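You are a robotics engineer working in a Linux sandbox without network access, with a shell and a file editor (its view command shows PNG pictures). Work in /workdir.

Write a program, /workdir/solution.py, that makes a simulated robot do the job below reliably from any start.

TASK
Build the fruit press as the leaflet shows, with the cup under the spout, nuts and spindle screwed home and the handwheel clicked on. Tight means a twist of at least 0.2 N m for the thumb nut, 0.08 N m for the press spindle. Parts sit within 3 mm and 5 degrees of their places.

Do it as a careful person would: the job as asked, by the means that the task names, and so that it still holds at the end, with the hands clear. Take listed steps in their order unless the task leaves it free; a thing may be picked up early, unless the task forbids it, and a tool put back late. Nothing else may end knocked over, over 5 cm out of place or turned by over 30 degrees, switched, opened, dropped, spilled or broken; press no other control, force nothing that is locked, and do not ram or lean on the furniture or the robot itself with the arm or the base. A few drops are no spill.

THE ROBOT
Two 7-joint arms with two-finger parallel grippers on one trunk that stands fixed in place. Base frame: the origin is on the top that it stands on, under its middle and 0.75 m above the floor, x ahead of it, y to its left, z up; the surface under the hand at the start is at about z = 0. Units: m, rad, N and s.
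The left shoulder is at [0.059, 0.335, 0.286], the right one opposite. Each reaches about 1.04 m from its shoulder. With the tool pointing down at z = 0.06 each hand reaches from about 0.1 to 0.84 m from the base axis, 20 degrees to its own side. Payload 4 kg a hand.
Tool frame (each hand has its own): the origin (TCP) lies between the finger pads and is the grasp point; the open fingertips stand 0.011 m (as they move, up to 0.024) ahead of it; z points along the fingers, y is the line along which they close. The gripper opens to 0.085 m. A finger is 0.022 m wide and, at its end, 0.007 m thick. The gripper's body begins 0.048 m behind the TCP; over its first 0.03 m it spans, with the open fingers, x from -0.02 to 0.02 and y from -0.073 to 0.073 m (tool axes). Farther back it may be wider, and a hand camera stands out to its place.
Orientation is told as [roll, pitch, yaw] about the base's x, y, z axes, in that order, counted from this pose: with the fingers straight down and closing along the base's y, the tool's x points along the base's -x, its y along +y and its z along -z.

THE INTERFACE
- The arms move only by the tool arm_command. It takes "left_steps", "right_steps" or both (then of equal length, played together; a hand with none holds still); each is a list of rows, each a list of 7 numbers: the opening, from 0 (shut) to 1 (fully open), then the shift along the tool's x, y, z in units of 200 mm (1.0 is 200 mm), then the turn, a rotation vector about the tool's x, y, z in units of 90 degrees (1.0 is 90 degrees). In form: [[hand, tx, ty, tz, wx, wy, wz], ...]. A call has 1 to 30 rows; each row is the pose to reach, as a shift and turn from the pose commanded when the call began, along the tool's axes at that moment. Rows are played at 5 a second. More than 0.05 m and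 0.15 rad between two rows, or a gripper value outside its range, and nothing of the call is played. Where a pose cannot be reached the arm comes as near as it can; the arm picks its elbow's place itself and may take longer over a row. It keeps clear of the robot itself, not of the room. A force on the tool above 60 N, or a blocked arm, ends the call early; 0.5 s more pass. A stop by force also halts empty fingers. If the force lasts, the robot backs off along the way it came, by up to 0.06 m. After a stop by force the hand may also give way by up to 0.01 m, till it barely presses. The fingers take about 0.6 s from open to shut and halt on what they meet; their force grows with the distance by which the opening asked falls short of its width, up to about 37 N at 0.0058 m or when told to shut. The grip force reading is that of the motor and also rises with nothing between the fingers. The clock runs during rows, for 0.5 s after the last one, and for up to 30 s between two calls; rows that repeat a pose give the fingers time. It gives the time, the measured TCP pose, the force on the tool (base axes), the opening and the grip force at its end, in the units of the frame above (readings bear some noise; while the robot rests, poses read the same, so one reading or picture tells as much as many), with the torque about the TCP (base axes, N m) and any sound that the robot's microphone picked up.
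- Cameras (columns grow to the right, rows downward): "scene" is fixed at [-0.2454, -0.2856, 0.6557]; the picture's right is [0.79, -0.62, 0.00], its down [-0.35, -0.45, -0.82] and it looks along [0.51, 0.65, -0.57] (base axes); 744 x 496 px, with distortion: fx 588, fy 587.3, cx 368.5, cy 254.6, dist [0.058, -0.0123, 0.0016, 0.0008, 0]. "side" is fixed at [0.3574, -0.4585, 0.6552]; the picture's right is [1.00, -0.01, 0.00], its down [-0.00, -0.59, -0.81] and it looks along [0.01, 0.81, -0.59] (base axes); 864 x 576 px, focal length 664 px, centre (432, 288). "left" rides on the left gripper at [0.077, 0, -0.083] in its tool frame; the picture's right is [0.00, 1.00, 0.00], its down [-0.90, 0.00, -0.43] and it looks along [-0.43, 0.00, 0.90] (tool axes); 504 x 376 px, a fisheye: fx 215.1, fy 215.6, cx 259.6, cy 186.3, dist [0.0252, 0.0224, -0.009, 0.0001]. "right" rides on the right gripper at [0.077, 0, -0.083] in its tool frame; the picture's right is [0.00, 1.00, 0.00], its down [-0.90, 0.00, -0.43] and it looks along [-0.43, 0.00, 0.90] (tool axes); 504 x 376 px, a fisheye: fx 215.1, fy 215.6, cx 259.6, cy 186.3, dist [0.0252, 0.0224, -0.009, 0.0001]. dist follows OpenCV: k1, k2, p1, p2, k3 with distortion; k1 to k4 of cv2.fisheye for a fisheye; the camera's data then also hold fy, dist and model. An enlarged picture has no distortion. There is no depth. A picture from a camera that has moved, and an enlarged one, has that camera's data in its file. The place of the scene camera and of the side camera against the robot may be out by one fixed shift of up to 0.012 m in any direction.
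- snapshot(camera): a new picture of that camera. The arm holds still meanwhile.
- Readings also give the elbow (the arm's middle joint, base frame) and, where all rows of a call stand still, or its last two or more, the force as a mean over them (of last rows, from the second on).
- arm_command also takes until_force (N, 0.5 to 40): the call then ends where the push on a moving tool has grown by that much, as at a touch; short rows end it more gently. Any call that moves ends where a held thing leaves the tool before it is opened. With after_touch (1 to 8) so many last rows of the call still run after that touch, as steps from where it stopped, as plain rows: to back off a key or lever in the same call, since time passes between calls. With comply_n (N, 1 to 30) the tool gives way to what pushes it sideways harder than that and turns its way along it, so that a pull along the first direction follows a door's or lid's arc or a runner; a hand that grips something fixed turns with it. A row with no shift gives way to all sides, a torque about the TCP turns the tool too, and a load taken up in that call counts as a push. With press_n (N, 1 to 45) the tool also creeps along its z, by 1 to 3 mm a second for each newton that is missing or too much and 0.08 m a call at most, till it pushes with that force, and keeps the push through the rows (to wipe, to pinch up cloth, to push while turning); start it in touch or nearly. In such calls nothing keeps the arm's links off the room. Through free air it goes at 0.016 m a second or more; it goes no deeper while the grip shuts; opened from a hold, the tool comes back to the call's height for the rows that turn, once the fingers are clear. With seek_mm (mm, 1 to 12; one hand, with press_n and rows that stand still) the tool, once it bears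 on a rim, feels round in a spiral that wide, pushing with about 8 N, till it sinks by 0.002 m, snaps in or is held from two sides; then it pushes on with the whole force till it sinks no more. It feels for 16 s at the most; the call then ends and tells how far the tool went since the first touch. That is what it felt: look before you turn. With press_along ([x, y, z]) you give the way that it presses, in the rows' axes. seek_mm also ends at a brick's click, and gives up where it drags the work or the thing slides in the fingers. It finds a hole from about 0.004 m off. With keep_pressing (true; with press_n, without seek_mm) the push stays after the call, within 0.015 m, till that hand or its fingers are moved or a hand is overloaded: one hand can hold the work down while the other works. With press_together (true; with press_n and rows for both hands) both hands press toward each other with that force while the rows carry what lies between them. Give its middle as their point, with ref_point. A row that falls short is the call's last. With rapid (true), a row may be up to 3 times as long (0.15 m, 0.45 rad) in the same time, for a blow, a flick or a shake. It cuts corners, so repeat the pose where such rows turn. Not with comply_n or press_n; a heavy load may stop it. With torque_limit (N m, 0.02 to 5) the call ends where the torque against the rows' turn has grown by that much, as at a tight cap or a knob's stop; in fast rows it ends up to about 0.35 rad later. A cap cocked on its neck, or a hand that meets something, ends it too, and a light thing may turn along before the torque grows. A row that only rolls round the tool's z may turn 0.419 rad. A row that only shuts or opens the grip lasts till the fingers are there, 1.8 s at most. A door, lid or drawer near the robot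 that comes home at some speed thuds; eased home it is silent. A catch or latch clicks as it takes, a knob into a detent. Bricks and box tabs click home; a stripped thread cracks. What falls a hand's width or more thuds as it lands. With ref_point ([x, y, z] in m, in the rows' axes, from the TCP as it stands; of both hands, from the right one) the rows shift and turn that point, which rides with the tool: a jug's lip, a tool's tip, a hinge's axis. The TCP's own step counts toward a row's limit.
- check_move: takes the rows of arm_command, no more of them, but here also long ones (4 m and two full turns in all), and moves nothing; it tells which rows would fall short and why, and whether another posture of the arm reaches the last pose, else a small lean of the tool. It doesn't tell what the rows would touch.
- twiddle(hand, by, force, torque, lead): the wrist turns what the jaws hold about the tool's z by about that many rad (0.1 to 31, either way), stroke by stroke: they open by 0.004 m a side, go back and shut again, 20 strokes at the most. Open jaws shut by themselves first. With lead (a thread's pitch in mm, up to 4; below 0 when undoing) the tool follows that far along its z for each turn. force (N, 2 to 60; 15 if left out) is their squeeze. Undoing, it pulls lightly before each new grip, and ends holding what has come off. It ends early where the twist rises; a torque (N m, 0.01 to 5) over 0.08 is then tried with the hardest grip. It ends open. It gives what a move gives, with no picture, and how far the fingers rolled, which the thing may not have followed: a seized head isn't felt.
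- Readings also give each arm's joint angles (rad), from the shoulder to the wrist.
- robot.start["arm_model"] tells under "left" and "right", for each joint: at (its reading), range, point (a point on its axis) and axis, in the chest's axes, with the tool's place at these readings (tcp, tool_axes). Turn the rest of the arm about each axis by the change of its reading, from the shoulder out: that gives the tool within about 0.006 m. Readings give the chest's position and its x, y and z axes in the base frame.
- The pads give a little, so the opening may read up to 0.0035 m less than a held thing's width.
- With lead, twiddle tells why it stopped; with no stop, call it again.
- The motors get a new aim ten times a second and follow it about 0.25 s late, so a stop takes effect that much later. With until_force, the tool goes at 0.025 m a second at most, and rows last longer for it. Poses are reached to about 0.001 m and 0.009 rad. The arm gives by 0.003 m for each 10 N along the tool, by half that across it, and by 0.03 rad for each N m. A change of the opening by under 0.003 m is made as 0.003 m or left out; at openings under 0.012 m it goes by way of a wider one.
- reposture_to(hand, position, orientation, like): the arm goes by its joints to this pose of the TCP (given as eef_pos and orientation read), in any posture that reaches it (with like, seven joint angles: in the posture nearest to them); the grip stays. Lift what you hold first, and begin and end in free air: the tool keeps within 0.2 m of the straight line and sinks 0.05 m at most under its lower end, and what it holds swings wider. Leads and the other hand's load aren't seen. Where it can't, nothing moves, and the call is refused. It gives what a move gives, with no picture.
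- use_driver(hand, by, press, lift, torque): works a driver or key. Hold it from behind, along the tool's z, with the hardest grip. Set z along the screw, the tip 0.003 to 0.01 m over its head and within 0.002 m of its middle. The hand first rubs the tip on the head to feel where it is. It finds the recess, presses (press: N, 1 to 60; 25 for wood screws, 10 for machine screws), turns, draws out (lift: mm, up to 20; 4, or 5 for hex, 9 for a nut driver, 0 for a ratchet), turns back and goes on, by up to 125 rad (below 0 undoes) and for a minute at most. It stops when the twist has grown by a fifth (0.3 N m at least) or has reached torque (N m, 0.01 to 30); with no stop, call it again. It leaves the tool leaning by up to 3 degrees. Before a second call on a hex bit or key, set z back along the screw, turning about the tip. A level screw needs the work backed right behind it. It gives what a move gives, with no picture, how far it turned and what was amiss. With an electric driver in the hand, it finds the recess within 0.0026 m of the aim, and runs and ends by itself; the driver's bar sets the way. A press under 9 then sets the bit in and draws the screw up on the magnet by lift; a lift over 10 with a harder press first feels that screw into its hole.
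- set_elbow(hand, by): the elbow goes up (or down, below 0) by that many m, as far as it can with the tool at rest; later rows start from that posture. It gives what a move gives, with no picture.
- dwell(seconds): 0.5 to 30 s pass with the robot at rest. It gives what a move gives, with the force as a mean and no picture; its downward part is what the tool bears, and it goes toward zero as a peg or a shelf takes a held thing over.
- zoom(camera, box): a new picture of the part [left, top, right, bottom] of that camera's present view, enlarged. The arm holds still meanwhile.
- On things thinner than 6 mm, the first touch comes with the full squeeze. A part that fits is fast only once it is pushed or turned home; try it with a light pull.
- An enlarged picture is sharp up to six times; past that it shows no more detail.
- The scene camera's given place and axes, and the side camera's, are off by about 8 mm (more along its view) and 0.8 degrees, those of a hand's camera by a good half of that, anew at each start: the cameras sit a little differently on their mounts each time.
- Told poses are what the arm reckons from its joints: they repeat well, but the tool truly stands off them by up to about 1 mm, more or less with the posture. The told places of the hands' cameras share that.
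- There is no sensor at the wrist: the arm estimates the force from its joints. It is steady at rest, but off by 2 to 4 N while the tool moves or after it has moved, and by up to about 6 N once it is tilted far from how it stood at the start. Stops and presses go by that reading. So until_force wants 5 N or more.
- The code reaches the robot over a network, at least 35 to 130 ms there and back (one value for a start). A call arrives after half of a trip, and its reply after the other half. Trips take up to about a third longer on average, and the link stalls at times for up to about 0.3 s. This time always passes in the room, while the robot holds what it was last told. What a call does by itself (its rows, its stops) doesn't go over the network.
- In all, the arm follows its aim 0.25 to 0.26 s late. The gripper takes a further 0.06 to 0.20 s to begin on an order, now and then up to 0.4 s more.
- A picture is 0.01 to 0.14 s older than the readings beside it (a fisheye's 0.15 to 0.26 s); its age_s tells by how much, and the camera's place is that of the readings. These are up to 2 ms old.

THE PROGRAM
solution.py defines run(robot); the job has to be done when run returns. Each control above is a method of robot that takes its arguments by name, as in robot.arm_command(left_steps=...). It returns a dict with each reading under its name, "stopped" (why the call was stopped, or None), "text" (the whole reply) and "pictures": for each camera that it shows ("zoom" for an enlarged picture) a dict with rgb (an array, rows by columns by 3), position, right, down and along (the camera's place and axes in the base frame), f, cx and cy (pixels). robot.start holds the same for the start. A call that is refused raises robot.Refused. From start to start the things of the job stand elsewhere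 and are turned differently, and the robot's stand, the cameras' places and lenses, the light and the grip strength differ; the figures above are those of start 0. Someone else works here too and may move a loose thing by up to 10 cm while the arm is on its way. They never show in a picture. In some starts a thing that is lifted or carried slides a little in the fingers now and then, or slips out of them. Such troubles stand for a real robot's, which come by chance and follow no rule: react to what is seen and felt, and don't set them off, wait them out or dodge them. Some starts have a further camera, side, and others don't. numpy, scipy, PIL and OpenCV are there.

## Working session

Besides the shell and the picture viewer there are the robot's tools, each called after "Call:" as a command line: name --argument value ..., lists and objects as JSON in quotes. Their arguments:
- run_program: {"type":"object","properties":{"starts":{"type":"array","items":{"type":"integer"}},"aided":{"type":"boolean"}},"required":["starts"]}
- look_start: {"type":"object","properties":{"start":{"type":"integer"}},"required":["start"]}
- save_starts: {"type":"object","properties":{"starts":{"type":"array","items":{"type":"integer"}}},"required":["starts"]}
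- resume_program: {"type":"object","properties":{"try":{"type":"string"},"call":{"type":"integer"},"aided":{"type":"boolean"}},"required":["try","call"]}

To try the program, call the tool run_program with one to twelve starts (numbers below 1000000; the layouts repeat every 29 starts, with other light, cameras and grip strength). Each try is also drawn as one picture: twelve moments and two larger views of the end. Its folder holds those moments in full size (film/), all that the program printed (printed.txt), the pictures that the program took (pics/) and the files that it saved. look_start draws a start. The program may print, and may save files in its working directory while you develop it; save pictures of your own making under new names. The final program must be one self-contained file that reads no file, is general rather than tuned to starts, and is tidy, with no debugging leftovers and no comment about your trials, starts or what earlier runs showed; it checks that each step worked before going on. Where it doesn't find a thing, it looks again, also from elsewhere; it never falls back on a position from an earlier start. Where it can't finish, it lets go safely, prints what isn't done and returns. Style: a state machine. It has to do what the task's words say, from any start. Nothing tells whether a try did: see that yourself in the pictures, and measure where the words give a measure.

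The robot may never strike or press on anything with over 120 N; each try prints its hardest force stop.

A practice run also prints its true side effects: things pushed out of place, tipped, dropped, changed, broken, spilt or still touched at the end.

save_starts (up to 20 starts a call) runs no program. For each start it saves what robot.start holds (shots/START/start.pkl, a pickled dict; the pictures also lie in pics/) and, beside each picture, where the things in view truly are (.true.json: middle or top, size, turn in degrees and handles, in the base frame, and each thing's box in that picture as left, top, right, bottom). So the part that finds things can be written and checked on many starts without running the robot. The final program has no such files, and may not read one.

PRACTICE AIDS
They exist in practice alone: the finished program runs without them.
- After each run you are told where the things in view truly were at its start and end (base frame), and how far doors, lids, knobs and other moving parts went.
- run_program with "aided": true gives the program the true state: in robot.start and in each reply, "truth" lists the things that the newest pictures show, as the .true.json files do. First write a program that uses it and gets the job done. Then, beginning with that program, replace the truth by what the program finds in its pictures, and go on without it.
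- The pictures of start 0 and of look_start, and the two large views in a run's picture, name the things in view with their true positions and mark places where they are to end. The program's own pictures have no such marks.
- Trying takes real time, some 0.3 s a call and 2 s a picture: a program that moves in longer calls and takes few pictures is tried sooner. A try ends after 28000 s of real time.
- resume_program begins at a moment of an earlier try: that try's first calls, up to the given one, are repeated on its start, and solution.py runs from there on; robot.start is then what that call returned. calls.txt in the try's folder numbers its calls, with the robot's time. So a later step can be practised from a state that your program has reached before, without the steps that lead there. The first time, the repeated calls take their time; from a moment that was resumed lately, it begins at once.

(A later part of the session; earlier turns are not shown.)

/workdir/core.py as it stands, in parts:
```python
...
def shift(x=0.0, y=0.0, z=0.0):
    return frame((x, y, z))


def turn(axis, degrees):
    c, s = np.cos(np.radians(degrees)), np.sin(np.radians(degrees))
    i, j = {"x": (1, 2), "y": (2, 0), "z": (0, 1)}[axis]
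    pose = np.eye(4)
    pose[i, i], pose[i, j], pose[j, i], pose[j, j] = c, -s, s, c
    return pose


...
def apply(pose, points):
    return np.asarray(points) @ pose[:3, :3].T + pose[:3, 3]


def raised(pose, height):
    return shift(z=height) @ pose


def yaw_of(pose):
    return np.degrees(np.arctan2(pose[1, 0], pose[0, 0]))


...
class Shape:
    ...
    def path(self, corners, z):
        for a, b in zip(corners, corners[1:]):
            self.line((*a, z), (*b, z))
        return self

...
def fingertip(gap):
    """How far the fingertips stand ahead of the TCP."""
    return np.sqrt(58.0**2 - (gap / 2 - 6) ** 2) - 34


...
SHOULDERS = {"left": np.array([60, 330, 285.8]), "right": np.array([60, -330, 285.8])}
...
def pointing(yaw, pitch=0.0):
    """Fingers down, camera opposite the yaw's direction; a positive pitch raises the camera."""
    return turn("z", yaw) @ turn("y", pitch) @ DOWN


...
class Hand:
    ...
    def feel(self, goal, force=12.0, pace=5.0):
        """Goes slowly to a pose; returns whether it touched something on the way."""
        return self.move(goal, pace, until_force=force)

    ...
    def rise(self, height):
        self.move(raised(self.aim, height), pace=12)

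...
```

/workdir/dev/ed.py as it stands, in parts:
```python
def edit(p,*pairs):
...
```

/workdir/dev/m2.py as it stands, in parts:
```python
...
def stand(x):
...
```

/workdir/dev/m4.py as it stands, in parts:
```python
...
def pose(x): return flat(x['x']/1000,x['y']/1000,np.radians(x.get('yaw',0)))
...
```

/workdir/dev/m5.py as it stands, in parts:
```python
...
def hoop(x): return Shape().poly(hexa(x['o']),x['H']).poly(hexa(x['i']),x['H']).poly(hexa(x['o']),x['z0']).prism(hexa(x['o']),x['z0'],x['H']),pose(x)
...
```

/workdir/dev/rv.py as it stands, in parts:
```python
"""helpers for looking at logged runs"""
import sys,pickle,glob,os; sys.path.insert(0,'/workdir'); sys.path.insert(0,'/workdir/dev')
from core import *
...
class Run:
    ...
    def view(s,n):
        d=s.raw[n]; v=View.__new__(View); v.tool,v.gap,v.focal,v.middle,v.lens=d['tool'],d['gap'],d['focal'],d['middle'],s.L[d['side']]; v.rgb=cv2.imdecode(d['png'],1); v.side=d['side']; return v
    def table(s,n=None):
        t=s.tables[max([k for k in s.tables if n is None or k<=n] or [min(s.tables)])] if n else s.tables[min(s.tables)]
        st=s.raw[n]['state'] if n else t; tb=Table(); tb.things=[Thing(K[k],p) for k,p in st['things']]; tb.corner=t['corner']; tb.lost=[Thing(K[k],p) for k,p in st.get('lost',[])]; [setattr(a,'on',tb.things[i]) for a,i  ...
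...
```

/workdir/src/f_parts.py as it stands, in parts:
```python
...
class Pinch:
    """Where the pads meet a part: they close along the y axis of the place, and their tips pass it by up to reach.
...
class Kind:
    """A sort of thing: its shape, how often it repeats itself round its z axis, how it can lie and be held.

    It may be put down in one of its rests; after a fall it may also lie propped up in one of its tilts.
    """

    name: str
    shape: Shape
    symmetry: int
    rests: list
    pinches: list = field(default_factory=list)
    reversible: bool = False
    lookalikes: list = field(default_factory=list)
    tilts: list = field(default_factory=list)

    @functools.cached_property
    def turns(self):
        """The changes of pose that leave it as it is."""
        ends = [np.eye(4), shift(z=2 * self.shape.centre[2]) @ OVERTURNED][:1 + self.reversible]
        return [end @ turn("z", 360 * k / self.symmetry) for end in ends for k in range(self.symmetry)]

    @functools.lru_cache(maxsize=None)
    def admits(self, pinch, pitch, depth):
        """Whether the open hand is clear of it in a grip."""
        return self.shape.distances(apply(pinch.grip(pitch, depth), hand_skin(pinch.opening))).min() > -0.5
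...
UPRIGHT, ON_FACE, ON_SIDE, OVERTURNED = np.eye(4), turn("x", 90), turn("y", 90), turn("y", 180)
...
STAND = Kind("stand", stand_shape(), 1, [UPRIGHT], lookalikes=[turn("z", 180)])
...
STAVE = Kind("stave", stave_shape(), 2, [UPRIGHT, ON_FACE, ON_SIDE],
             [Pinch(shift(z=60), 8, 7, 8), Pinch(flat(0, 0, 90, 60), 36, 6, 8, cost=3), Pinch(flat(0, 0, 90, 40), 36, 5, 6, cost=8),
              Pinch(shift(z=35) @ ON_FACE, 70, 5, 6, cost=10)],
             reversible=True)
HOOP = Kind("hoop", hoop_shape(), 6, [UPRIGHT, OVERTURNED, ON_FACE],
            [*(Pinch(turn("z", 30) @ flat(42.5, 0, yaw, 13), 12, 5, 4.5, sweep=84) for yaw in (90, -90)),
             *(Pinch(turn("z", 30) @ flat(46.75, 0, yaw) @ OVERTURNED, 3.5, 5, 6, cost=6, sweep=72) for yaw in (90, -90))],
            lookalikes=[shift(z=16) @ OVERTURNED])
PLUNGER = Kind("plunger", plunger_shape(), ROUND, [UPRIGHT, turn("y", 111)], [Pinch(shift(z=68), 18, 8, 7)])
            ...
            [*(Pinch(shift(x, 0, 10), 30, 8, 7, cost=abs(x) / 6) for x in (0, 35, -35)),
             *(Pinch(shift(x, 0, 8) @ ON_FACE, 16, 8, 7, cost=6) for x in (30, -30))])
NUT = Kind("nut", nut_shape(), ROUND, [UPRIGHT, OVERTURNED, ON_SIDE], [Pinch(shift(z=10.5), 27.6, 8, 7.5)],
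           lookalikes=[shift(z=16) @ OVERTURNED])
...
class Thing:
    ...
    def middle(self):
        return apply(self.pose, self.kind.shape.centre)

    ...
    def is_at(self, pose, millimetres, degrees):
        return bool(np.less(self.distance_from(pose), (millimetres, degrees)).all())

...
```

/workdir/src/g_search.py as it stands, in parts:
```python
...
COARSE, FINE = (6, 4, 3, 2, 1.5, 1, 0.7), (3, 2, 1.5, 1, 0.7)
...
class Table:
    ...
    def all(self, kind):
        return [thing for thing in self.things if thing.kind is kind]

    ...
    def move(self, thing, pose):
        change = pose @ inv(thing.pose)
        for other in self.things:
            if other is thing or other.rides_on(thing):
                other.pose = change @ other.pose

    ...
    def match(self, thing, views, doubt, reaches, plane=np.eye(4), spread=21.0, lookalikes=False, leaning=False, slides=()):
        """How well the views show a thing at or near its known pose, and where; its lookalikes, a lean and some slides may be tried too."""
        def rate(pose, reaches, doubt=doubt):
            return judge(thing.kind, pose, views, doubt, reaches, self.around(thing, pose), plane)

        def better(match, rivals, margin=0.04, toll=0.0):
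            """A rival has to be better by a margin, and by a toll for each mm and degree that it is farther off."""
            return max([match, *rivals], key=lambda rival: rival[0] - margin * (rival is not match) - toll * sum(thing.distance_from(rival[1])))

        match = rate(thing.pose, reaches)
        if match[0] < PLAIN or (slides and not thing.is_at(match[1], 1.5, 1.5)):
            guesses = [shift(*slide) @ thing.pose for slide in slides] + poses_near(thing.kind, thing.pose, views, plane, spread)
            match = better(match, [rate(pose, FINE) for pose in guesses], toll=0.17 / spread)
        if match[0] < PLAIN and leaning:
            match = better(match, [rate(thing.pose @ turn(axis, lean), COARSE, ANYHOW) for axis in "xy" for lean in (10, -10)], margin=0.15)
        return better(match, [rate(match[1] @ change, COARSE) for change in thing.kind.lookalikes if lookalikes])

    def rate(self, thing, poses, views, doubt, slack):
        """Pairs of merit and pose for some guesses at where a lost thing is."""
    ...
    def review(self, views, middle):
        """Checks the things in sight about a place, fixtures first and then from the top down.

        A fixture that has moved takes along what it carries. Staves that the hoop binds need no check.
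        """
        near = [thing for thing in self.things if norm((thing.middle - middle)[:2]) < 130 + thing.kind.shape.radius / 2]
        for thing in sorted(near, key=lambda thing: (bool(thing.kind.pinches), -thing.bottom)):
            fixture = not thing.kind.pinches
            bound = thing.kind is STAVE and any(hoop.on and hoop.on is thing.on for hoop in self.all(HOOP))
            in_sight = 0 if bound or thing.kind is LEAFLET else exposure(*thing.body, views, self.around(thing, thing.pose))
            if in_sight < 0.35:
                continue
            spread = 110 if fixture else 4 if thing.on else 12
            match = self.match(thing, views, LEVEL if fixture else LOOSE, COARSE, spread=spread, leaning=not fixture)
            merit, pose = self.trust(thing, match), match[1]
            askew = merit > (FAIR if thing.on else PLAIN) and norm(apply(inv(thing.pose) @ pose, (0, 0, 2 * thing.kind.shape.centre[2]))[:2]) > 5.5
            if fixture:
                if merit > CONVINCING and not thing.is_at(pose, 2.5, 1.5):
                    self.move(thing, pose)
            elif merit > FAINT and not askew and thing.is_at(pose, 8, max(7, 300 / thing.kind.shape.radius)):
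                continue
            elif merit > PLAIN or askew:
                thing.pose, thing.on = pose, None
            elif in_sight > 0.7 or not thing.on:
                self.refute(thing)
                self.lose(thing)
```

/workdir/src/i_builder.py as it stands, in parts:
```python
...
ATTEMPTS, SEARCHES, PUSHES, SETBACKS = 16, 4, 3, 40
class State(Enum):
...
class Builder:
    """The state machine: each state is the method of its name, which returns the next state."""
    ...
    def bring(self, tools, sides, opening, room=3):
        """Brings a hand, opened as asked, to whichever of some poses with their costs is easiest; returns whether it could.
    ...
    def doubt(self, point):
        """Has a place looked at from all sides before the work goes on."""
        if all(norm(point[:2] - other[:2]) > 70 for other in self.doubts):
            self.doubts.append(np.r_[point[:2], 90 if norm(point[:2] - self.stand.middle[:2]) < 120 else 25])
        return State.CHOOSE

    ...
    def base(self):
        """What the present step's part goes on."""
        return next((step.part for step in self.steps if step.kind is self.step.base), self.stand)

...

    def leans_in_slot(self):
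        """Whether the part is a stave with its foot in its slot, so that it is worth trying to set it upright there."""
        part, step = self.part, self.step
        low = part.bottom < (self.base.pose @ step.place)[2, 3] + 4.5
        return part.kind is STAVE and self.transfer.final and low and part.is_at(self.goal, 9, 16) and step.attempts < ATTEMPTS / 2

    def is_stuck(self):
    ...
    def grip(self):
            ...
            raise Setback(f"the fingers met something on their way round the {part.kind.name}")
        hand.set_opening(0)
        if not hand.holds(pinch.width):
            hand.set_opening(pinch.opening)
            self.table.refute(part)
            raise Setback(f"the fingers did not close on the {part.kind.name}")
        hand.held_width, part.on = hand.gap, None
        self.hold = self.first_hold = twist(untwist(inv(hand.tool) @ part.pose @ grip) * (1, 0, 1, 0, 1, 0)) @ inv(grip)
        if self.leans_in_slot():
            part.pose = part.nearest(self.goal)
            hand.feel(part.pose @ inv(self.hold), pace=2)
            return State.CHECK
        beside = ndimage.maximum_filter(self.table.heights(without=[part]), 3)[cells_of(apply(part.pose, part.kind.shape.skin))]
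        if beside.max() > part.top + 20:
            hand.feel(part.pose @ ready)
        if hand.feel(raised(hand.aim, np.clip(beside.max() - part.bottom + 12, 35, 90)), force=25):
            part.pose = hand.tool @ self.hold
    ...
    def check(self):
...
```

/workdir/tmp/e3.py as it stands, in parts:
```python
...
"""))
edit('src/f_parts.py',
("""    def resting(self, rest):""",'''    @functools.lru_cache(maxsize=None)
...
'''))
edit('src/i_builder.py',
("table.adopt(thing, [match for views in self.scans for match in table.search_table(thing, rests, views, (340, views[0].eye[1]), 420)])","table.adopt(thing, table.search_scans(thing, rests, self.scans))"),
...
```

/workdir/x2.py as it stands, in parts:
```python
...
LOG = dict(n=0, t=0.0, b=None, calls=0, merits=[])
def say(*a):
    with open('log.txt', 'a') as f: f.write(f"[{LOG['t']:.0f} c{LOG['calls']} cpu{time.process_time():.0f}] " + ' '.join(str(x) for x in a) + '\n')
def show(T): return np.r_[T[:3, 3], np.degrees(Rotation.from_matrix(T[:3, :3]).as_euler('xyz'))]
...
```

```bash
cd /workdir; for f in x3 x4 x5 x6 x7 x8; do echo "== $f"; head -30 $f.py | cut -c1-200; done; tail -8 x2.py | cut -c1-220
```

```text
== x3

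# ---- development: quiet prints, and parts let go on purpose during the swing to practise the recovery
DROP, MOST, DROP_SPAN, DROP_KINDS = 0.0, 3, (0.03, 1.0), 'cup pan stave hoop plunger yoke nut spindle handwheel'
RNG = np.random.default_rng()
_print = print
def print(*a): say('  print', *a); (_print(*a) if 'ot done' in a[0] or 'built' in a[0] or 'Traceback' in a[0] or 'Error' in a[0] else None)
_travel = Builder.travel
def travel(s, joints):
    hand = s.hand
    if hand.held_width and LOG.setdefault('drops', 0) < MOST and s.part.kind.name in DROP_KINDS and RNG.random() < DROP * (0.4 if s.part.kind is STAVE else 1):
        route = next(s.space().routes(hand.side, hand.joints, joints, s.skin()), None)
        if route:
            LOG['drops'] += 1; s.parked.discard(hand.side)
            if route[0]: hand.move(raised(hand.aim, route[0]), settle=0)
            path = [hand.joints, *route[1]]; lengths = np.r_[0, np.cumsum([norm(forward(hand.side, a)[2][:3, 3] - forward(hand.side, b)[2][:3, 3]) + 1 for a, b in zip(path, path[1:])])]
            share = RNG.uniform(*DROP_SPAN); at = share * lengths[-1]
            for a, b, l0, l1 in zip(path, path[1:], lengths, lengths[1:]):
                if l0 < at:
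                    end = a + (b - a) * min((at - l0) / (l1 - l0), 1); pieces = int((abs(end - a) / 0.9).max()) + 1
                    for k in range(1, pieces + 1): hand.swing(a + (end - a) * k / pieces)
            say('  INJECT', s.part.kind.name, '%.2f' % share, show(hand.tool @ s.hold))
            for o in (min(hand.gap + 22, 85), 0): r = s.robot.arm_command(**{f'{hand.side}_steps': [[o / 85, 0, 0, 0, 0, 0, 0]] * 4})
            hand.read(r); raise Slipped('injected')
    return _travel(s, joints)
Builder.travel = travel
_choose = Builder.choose
def choose(s):
    if s.setbacks > 11 or LOG['t'] > 2900 or time.process_time() > 1100: say('  ABORT'); _print('ABORT'); return State.FINISH
    return _choose(s)
Builder.choose = choose
== x4

# ---- development: quiet prints, and parts let go on purpose during the swing to practise the recovery
DROP, MOST, DROP_SPAN, DROP_KINDS = 1.0, 1, (0.2, 0.8), 'pan'
RNG = np.random.default_rng()
_print = print
def print(*a): say('  print', *a); (_print(*a) if 'ot done' in a[0] or 'built' in a[0] or 'Traceback' in a[0] or 'Error' in a[0] else None)
_travel = Builder.travel
def travel(s, joints):
    hand = s.hand
    if hand.held_width and LOG.setdefault('drops', 0) < MOST and s.part.kind.name in DROP_KINDS and RNG.random() < DROP * (0.4 if s.part.kind is STAVE else 1):
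        route = next(s.space().routes(hand.side, hand.joints, joints, s.skin()), None)
        if route:
            LOG['drops'] += 1; s.parked.discard(hand.side)
            if route[0]: hand.move(raised(hand.aim, route[0]), settle=0)
            path = [hand.joints, *route[1]]; lengths = np.r_[0, np.cumsum([norm(forward(hand.side, a)[2][:3, 3] - forward(hand.side, b)[2][:3, 3]) + 1 for a, b in zip(path, path[1:])])]
            share = RNG.uniform(*DROP_SPAN); at = share * lengths[-1]
            for a, b, l0, l1 in zip(path, path[1:], lengths, lengths[1:]):
                if l0 < at:
                    end = a + (b - a) * min((at - l0) / (l1 - l0), 1); pieces = int((abs(end - a) / 0.9).max()) + 1
                    for k in range(1, pieces + 1): hand.swing(a + (end - a) * k / pieces)
            say('  INJECT', s.part.kind.name, '%.2f' % share, show(hand.tool @ s.hold))
            for o in (min(hand.gap + 22, 85), 0): r = s.robot.arm_command(**{f'{hand.side}_steps': [[o / 85, 0, 0, 0, 0, 0, 0]] * 4})
            hand.read(r); raise Slipped('injected')
    return _travel(s, joints)
Builder.travel = travel
_choose = Builder.choose
def choose(s):
    if s.steps[1].done or s.setbacks > 7 or LOG['t'] > 2900 or time.process_time() > 1100: say('  ABORT'); _print('ABORT'); return State.FINISH
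    return _choose(s)
Builder.choose = choose
== x5

# ---- development: quiet prints, and parts let go on purpose during the swing to practise the recovery
DROP, MOST, DROP_SPAN, DROP_KINDS = 1.0, 1, (0.55, 0.85), 'hoop'
RNG = np.random.default_rng()
_print = print
def print(*a): say('  print', *a); (_print(*a) if 'ot done' in a[0] or 'built' in a[0] or 'Traceback' in a[0] or 'Error' in a[0] else None)
_travel = Builder.travel
def travel(s, joints):
    hand = s.hand
    if hand.held_width and LOG.setdefault('drops', 0) < MOST and s.part.kind.name in DROP_KINDS and RNG.random() < DROP * (0.4 if s.part.kind is STAVE else 1):
        route = next(s.space().routes(hand.side, hand.joints, joints, s.skin()), None)
        if route:
            LOG['drops'] += 1; s.parked.discard(hand.side)
            if route[0]: hand.move(raised(hand.aim, route[0]), settle=0)
            path = [hand.joints, *route[1]]; lengths = np.r_[0, np.cumsum([norm(forward(hand.side, a)[2][:3, 3] - forward(hand.side, b)[2][:3, 3]) + 1 for a, b in zip(path, path[1:])])]
            share = RNG.uniform(*DROP_SPAN); at = share * lengths[-1]
            for a, b, l0, l1 in zip(path, path[1:], lengths, lengths[1:]):
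                if l0 < at:
                    end = a + (b - a) * min((at - l0) / (l1 - l0), 1); pieces = int((abs(end - a) / 0.9).max()) + 1
                    for k in range(1, pieces + 1): hand.swing(a + (end - a) * k / pieces)
            say('  INJECT', s.part.kind.name, '%.2f' % share, show(hand.tool @ s.hold))
            for o in (min(hand.gap + 22, 85), 0): r = s.robot.arm_command(**{f'{hand.side}_steps': [[o / 85, 0, 0, 0, 0, 0, 0]] * 4})
            hand.read(r); raise Slipped('injected')
    return _travel(s, joints)
Builder.travel = travel
_choose = Builder.choose
def choose(s):
    if s.steps[8].done or s.setbacks > 7 or LOG['t'] > 2900 or time.process_time() > 1100: say('  ABORT'); _print('ABORT'); return State.FINISH
    if LOG.setdefault('flip', RNG.random() < 0.65) and not s.doubts and not s.table.lost:
        LOG['drops'] = 9; h = s.table.all(HOOP)[0]; s.step = s.steps[0]
== x6

# ---- development: staves are tilted in their slots before they are let go; the run ends after the hoop
RNG = np.random.default_rng()
_print = print
def print(*a): say('  print', *a); (_print(*a) if 'ot done' in a[0] or 'built' in a[0] or 'Traceback' in a[0] or 'Error' in a[0] else None)
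_check = Builder.check
def check(s):
    if s.part.kind is STAVE and s.transfer.final and s.step.attempts < 3 and s.step.name not in LOG and RNG.random() < 0.6:
        LOG[s.step.name] = 1; place = s.base.pose @ s.step.place; a = RNG.choice([-8.5, 8.5])
        s.hand.feel(place @ turn("x", a) @ inv(place) @ s.hand.aim, force=8, pace=2); say('  INJECT tilt', a)
    return _check(s)
Builder.check = check
_choose = Builder.choose
def choose(s):
    if s.steps[8].done or s.setbacks > 7 or LOG['t'] > 2900 or time.process_time() > 1100: say('  ABORT'); _print('ABORT'); return State.FINISH
    return _choose(s)
Builder.choose = choose
== x7

# ---- development: quiet prints, and parts let go on purpose during the swing to practise the recovery
MOST, DROP_SPAN, CHANCE = 4, (0.1, 1.0), dict(plunger=0.25, yoke=0.3, nut=0.15, spindle=0.5, handwheel=0.8)
RNG = np.random.default_rng()
_print = print
def print(*a): say('  print', *a); (_print(*a) if 'ot done' in a[0] or 'built' in a[0] or 'Traceback' in a[0] or 'Error' in a[0] else None)
_travel = Builder.travel
def travel(s, joints):
    hand = s.hand
    if hand.held_width and LOG.setdefault('drops', 0) < MOST and RNG.random() < CHANCE.get(s.part.kind.name, 0):
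        route = next(s.space().routes(hand.side, hand.joints, joints, s.skin()), None)
        if route:
            LOG['drops'] += 1; s.parked.discard(hand.side); CHANCE[s.part.kind.name] *= 0.5; share = RNG.uniform(*DROP_SPAN)
            if route[0] and share > 0: hand.move(raised(hand.aim, route[0]), settle=0)
            path = [hand.joints, *route[1]]; lengths = np.r_[0, np.cumsum([norm(forward(hand.side, a)[2][:3, 3] - forward(hand.side, b)[2][:3, 3]) + 1 for a, b in zip(path, path[1:])])]
            at = share * lengths[-1]
            for a, b, l0, l1 in zip(path, path[1:], lengths, lengths[1:]):
                if l0 < at:
                    end = a + (b - a) * min((at - l0) / (l1 - l0), 1); pieces = int((abs(end - a) / 0.9).max()) + 1
                    for k in range(1, pieces + 1): hand.swing(a + (end - a) * k / pieces)
            say('  INJECT', s.part.kind.name, '%.2f' % share, show(hand.tool @ s.hold))
            for o in (min(hand.gap + 22, 85), 0): r = s.robot.arm_command(**{f'{hand.side}_steps': [[o / 85, 0, 0, 0, 0, 0, 0]] * 4})
            hand.read(r); raise Slipped('injected')
    return _travel(s, joints)
Builder.travel = travel
_choose = Builder.choose
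def choose(s):
    if s.setbacks > 13 or LOG['t'] > 3200 or time.process_time() > 900: say('  ABORT'); _print('ABORT'); return State.FINISH
    return _choose(s)
Builder.choose = choose
== x8

# ---- development: push loose parts about on the open table
RNG = np.random.default_rng()
def print(*a): say('  print', *a)
TODO = [WHEEL, SPINDLE, NUT, SPINDLE, HOOP, YOKE, WHEEL, SPINDLE]
def ways_out(s):
    skin = apply(s.source, s.kind.shape.skin); found = []
    for heading in RNG.permutation(polygon(24, 1)):
        if all(s.space.around(skin + np.r_[l * heading, 0]) > 0 for l in range(10, 81, 10)) and s.source[0, 3] + 80 * heading[0] > 130: found.append(np.r_[80 * heading, 0])
    return found
Planner.ways_out = ways_out
_behind = Planner.behind
def behind(s, way):
    out = list(_behind(s, way)); return [out[k] for k in RNG.permutation(len(out))]
Planner.behind = behind
def choose(s):
    if s.doubts: return State.REVIEW
    if LOG.get('was') is not None:
        was, way = LOG.pop('was'); say('  PUSHED', s.part.kind.name, 'asked', way, 'moved', s.part.middle - was, 'lost' * (s.part in s.table.lost), show(s.part.pose))
    s.step = s.steps[0]
    while TODO:
        parts = s.table.all(TODO.pop(0))
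        if parts and parts[0].top < 45:
            s.part = parts[0]; s.way_out = Planner(s.table, s.part).push()
            if s.way_out:
                LOG['was'] = s.part.middle, s.way_out[2]; say('  PUSHING', s.part.kind.name, show(s.part.pose), s.way_out[0], show(s.way_out[1])); return State.PUSH
    return State.FINISH
Builder.choose = choose
        return r
    setattr(Builder, name, g)
for _s in State: wrap_state(_s.name.lower())
def run(robot):
    b = LOG['b'] = Builder(Spy(robot))
    try: b.run()
    except Exception: say(traceback.format_exc()); print(traceback.format_exc()[-600:])
    say('END', *[f'\n    {t.kind.name} {show(t.pose)}' for t in b.table.things])
```

```bash
cd /workdir; export OMP_NUM_THREADS=1 OPENCV_FOR_THREADS_NUM=1; cp -r src tmp/src_048; cat > tmp/e1.py <<'E'
import sys; sys.path.insert(0,'/workdir/dev')
from ed import edit
edit('src/g_search.py',
("""        return better(match, [rate(match[1] @ change, COARSE) for change in thing.kind.lookalikes if lookalikes])
""","""        return better(match, [rate(match[1] @ change, COARSE) for change in thing.kind.lookalikes if lookalikes], margin=thing.kind.margin)
"""),
("""        A fixture that has moved takes along what it carries. Staves that the hoop binds need no check.
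""","""        A fixture that has moved takes along what it carries. Staves that the hoop binds need no check: they lean as it does.
"""),
("""            bound = thing.kind is STAVE and any(hoop.on and hoop.on is thing.on for hoop in self.all(HOOP))
""","""            bound = thing.kind is STAVE and thing.on and any(-2 < hoop.top - thing.top < 8 for hoop in self.all(HOOP))
"""),
("""            spread = 110 if fixture else 4 if thing.on else 12
""","""            spread = 110 if fixture else 4 if thing.on and thing.kind is not HOOP else 14
"""))
edit('src/f_parts.py',
("""    It may be put down in one of its rests; after a fall it may also lie propped up in one of its tilts.
""","""    It may be put down in one of its rests; after a fall it may also lie propped up in one of its tilts.
    Its lookalikes are changes of pose that hardly show; one of them counts if it fits better by the margin.
"""),
("""    tilts: list = field(default_factory=list)

    @functools.cached_property
""","""    margin: float = 0.04
    tilts: list = field(default_factory=list)

    @functools.cached_property
"""),
("""             *(Pinch(shift(x, 0, 8) @ ON_FACE, 16, 8, 7, cost=6) for x in (30, -30))])
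""","""             *(Pinch(shift(x, 0, 8) @ ON_FACE, 16, 8, 7, cost=6) for x in (30, -30))],
            lookalikes=[shift(z=16) @ OVERTURNED], margin=0.08)
"""))
edit('src/i_builder.py',
('''    def leans_in_slot(self):
        """Whether the part is a stave with its foot in its slot, so that it is worth trying to set it upright there."""
        part, step = self.part, self.step
        low = part.bottom < (self.base.pose @ step.place)[2, 3] + 4.5
        return part.kind is STAVE and self.transfer.final and low and part.is_at(self.goal, 9, 16) and step.attempts < ATTEMPTS / 2
''','''    def leans_in_place(self):
        """Whether the part is a stave that leans in its slot or the hoop on leaning staves, so that it may be set right where it is."""
        part, step = self.part, self.step
        low = part.bottom < (self.base.pose @ step.place)[2, 3] + 4.5
        near = part.is_at(self.goal, (part.middle[2] - self.base.pose[2, 3]) / 4.3, 16)
        return part.kind in (STAVE, HOOP) and self.transfer.final and low and near and step.attempts < ATTEMPTS / 2
'''),
("self.leans_in_slot()","self.leans_in_place()"))
E
python3 tmp/e1.py; cat > x9.py <<'E'

# ---- development: the basket is leaned on purpose after the hoop or the plunger is in; the run ends after the yoke
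RNG = np.random.default_rng()
_print = print
def print(*a): say('  print', *a); (_print(*a) if 'ot done' in a[0] or 'built' in a[0] or 'Traceback' in a[0] or 'Error' in a[0] else None)
_choose = Builder.choose
def choose(s):
    if s.steps[10].done or s.setbacks > 7 or LOG['t'] > 2400 or time.process_time() > 700: say('  ABORT'); _print('ABORT'); return State.FINISH
    if s.steps[LOG.setdefault('when', RNG.choice([8, 9]))].done and not s.doubts and 'leaned' not in LOG:
        LOG['leaned'] = 1; hoop = s.steps[8].part
        for az in RNG.permutation([30, -30, 150, -150]):
            at = hoop.pose @ turn("z", az); out = at[:3, 0]; p = apply(at, (48.5 + 11 + 4, 0, 5 + fingertip(0)))
            if s.bring(lambda side: [(0, shift(*p) @ shift(z=70) @ pointing(yaw_of(at) + k)) for k in (0, 180)], SHOULDERS, 0):
                hand = s.hand; hand.feel(raised(hand.aim, -70)); far = RNG.uniform(9, 15)
                hand.feel(shift(*-(4 + far) * out) @ hand.aim, force=12, pace=2); say('  INJECT lean', az, far); hand.move(shift(*6 * out) @ hand.aim); hand.rise(80)
                return s.doubt(s.stand.middle)
    return _choose(s)
Builder.choose = choose
E
python3 build.py x2.py x9.py; cat src/h_plan.py; cat > tmp/t5.py <<'E'
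import sys,re; sys.path.insert(0,'/workdir/dev')
from rv import *
for r,ns in (('048_start93',(146,147,148)),('048_start80',(127,128,129)),('048_start93',(140,141,142)),('048_start93',(126,127,128))):
    R=Run(r); tb=R.table(ns[0]); V=[R.view(n) for n in ns]; tb.review(V,tb.all(STAND)[0].middle)
    print(r,[t.kind.name for t in tb.lost],[(t.kind.name,show(t.pose).round(),bool(t.on)) for t in tb.things if t.kind in (HOOP,PLUNGER)])
E
python3 tmp/t5.py
```

```text
2216 lines


# ------------------------------------------------------------------------------------- planning


@dataclass(eq=False)
class Transfer:
    """How one hand takes a part from a source pose to a goal pose; the grip is the tool's pose in the part's frame."""

    cost: float
    side: str
    pinch: Pinch
    grip: np.ndarray
    source: np.ndarray
    goal: np.ndarray
    final: bool = True


class Planner:
    """Chooses hand and grip for a part, with the other arm parked.

    The map errs on the safe side; with daring (mm) the hand may feel its way into that much of it to take the part.
    """

    STEEPEST, BACK_OFF = 64, 30.0
    EASY, DEAREST = 24.0, 60.0

    def __init__(self, table, part, failures=(), daring=0):
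        self.table, self.kind, self.source, self.failures, self.daring = table, part.kind, part.pose, failures, daring
        self.space = Space(table.heights(without=[part]), table.corner, dict.fromkeys(SHOULDERS, PARKED))
        self.costs = {}

    def alike(self, pose):
        """The poses that look the same; those of a round part begin with its y axis level."""
        if self.kind.symmetry == ROUND and abs(pose[2, 2]) < 0.99:
            pose = pose @ turn("z", np.degrees(np.arctan2(pose[2, 1], pose[2, 0])))
        return [pose @ same for same in self.kind.turns]

    def takes(self, pinch, pitch, poses):
        """The poses in which this grip comes from above, with what its lean costs and how deep the fingers may go."""
        found = []
        for pose in poses:
            lean = (pose @ pinch.place @ pointing(0, pitch))[2]
            height = lean[3] - Thing(self.kind, pose).bottom
            if -lean[2] > np.cos(np.radians(self.STEEPEST if height < 100 else 88)) and abs(lean[1]) < 0.6:
                room = height - 11 * abs(lean[0]) - (pinch.opening / 2 + 8) * abs(lean[1]) - 2
                depth = min(pinch.reach, room / -lean[2])
                if depth > (-6 if abs(lean[1]) < 0.2 else 0):
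                    found.append((np.arccos(min(-lean[2], 1)) ** 2 * 8 + 12 * abs(lean[1]) + (pinch.reach - depth) / 4, depth, pose))
        return [take for take in found if take[0] < min(cost for cost, _, _ in found) + 1.5]

    def effort(self, side, tool, opening, daring=0):
        """What it costs an arm to bring its hand to a pose from above."""
        key = side, opening, tool.round(1).tobytes()
        if key not in self.costs:
            skin, cost = hand_skin(opening), 0.0
            for pose, grace in ((tool, daring), (raised(tool @ shift(z=-self.BACK_OFF), 70), 0)):
                found = self.space.around(apply(pose, skin)) + grace > -3 and self.space.reach(side, pose, skin)
                if not found or found[1] + grace < -3:
                    cost = np.inf
                    break
                cost += 0.7 * strain(found[0]) + 0.15 * abs(found[0][6]) + max(10 - found[1] - grace, 0) ** 2 / 8
            self.costs[key] = cost
        return self.costs[key]

    def direct(self, source, goal):
        """The best transfer between two poses, or None."""
        ends, grips, best = (self.alike(source), self.alike(goal)), [], None
        for pinch in self.kind.pinches:
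            for pitch in range(-pinch.sweep, pinch.sweep + 1, 12):
                takes = [self.takes(pinch, pitch, poses) for poses in ends]
                depth = min((depth for end in takes for _, depth, _ in end), default=0)
                if all(takes) and self.kind.admits(pinch, pitch, round(depth)):
                    grip = pinch.grip(pitch, depth)
                    sight = (takes[1][0][2] @ grip)[2, :3] @ CAMERA_MOUNT[:3, 3] / norm(CAMERA_MOUNT[:3, 3])
                    cost = pinch.cost + sum(min(take[0] for take in end) for end in takes) + 8 * max(0.7 - sight, 0)
                    grips.append((cost, pinch, grip, takes))
        for least, pinch, grip, takes in sorted(grips, key=itemgetter(0)):
            for side in SHOULDERS:
                cost, poses = least + 4 * sum(failed.side == side and failed.pinch is pinch for failed in self.failures), []
                for end, daring in zip(takes, (self.daring * (source is self.source), 0)):
                    if cost < (best.cost if best else self.DEAREST):
                        effort, pose = min(((self.effort(side, pose @ grip, pinch.opening, daring), pose) for _, _, pose in end), key=itemgetter(0))
                        cost, poses = cost + effort, [*poses, pose]
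                if cost < (best.cost if best else self.DEAREST):
                    best = Transfer(cost, side, pinch, grip, *poses)
        return best

    def best(self, goal):
        """A direct transfer, unless one by way of the table is much easier; without a goal, one to a free spot."""
        if goal is None:
            return self.away()
        direct = self.direct(self.source, goal)
        if direct and direct.cost < self.EASY:
            return direct
        return min(filter(None, (direct, self.relay(goal))), key=lambda transfer: transfer.cost, default=None)

    def free_spots(self, near, beyond=0):
        """Places on the table with room around them, beyond a distance from a point, near ones first."""
        points = grid(np.r_[near[:2], 0], 450, 15)
        points = points[(points[:, 0] > 170) & (norm(points[:, :2] - near[:2], axis=1) >= beyond)]
        rooms = cv2.distanceTransform(np.uint8(self.space.field[0] > 0), cv2.DIST_L2, 5)[cells_of(points)] * MAP_CELL
        rooms = np.minimum(rooms, (self.table.corner - points[:, :2]).min(1) - 60) - self.kind.shape.radius
        spots = []
        for k in np.argsort(norm(points[:, :2] - near[:2], axis=1) - 5 * rooms.clip(None, 60)):
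            if rooms[k] > 12 and all(norm(points[k] - spot) > 90 for spot in spots):
                spots.append(points[k])
        return spots[:8]

    def stops(self, spot):
        """The poses in which the part may rest at a spot."""
        for rest in self.kind.rests:
            level = abs(rest[2, 2]) > 0.99
            for yaw in np.arange(0, 360 / self.kind.symmetry if level else 360, 30 if level else 45):
                yield flat(*spot[:2], yaw) @ self.kind.resting(rest)

    def aside(self, transfer, hold, near):
        """Where a part that is in the hand can be put down, or None."""
        skin, options = hand_skin(transfer.pinch.opening), []
        for spot in self.free_spots(near):
            for pose in (pose for stop in self.stops(spot) for pose in self.alike(stop)):
                tool = pose @ inv(hold)
                if -tool[2, 2] > np.cos(np.radians(self.STEEPEST + 8)) and apply(tool, skin)[:, 2].min() > 0:
                    options.append((self.effort(transfer.side, tool, transfer.pinch.opening) + 8 * (1 + tool[2, 2]), pose))
            if any(cost < self.EASY for cost, _ in options):
                break
        cost, pose = min(options, key=itemgetter(0), default=(np.inf, None))
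        return pose if cost < self.DEAREST else None

    def away(self):
        """A transfer to the nearest other free spot that will do, or None."""
        for spot in self.free_spots(self.source[:3, 3], beyond=120):
            options = [option for option in (self.direct(self.source, stop) for stop in self.stops(spot)) if option]
            if options:
                return replace(min(options, key=lambda option: option.cost), final=False)
        return None

    def onward(self, stop, spot, goal):
        """What it costs to go on from a stop: to the goal, failing that to a rest nearer to upright than the source."""
        second, nearer = self.direct(stop, goal), self.source[2, 2] + 0.5
        if second or stop[2, 2] > nearer:
            return second.cost if second else self.DEAREST
        return 2 * self.DEAREST if any(self.direct(stop, later) for later in self.stops(spot) if later[2, 2] > nearer) else np.inf

    def relay(self, goal):
        """The first of several transfers by way of the table, or None."""
        options = []
        for spot in self.free_spots((self.source[:3, 3] + goal[:3, 3]) / 2):
            for stop in self.stops(spot):
                onward = self.onward(stop, spot, goal)
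                first = onward < np.inf and self.direct(self.source, stop)
                if first:
                    options.append(replace(first, cost=first.cost + onward + 3, final=False))
            if any(option.cost < self.EASY + 6 for option in options):
                break
        return min(options, key=lambda option: option.cost, default=None)

    def ways_out(self):
        """The shifts along the table that take the part past everything to where it has more room, the best first."""
        def room(point):
            return self.space.distances(np.array([(*point[:2], z) for z in (0, 40, 120)])).sum()

        def overlap(way):
            return (self.space.distances(apply(self.source, self.kind.shape.skin) + way) <= 0).mean()

        middle, gains = apply(self.source, self.kind.shape.centre), []
        for heading in polygon(24, 1):
            for length in range(10, 121, 10):
                way = np.r_[length * heading, 0]
                if overlap(way) > overlap(0) + 0.05:
                    break
                if length % 40 == 0:
                    gains.append((room(middle + way) - room(middle) - length / 6, way))
        return [way for gain, way in sorted(gains, key=itemgetter(0), reverse=True) if gain > 0]

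    def behind(self, way):
        """Poses of the shut hand with its fingertips just behind a steep side of the part, as seen along a way; upright ones first."""
        line = flat(*apply(self.source, self.kind.shape.centre)[:2], np.degrees(np.arctan2(way[1], way[0])))
        along, across, up = apply(inv(line) @ self.source, self.kind.shape.skin).T
        spots = []
        for aside, height in product((0, 8, -8), (3, 13)):
            rear, above = (along[(abs(across - aside) < 14) & (up > height + more)].min(initial=np.inf) for more in (-3, 3.5))
            if above < rear + 4:
                spots.append((rear - 4, aside, height))
        for (pitch, roll), yaw in product(sorted(product(range(-40, 41, 10), range(-30, 31, 10)), key=norm), range(90, 450, 15)):
            attitude = pointing(yaw, pitch) @ turn("x", roll)
            hand = apply(attitude, hand_skin(0))
            tip = hand[hand[:, 2] < hand[:, 2].min() + 1].mean(0)
            for x, y, z in spots:
                front = hand[hand[:, 2] - tip[2] + z < up.max() + 2, 0].max()
                yield line @ shift(x - front, y - tip[1], z - tip[2]) @ attitude

    def push(self):
        """How the part can be pushed into the open: the hand, its first pose and its shift; or None."""
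        skin = hand_skin(0)
        for way, margin in product(self.ways_out()[:6], (2, -3)):
            for tool in self.behind(way):
                if all(self.space.around(apply(tool, skin) + way * sixths / 6) > margin for sixths in range(7)):
                    for side in SHOULDERS:
                        ends = [self.space.reach(side, end, skin) for end in (tool, shift(*way) @ tool)]
                        if all(end and end[1] > margin and strain(end[0]) < 3 for end in ends) and abs(ends[0][0] - ends[1][0]).max() < 0.7:
                            return side, tool, way
        return None
048_start93 ['yoke'] [('hoop', array([ 392.,   29.,  120.,   -0.,    0., -179.]), False), ('plunger', array([ 400.,   31.,   76.,    0.,    0., -178.]), True)]
048_start80 ['plunger'] [('hoop', array([406.,  36., 123.,  -0.,   1., 178.]), False)]
048_start93 ['yoke'] [('hoop', array([ 400.,   31.,  121.,    0.,    0., -178.]), True), ('plunger', array([ 400.,   31.,   76.,    0.,    0., -178.]), True)]
048_start93 ['plunger'] [('hoop', array([ 400.,   31.,  121.,    0.,   -0., -177.]), True)]
```

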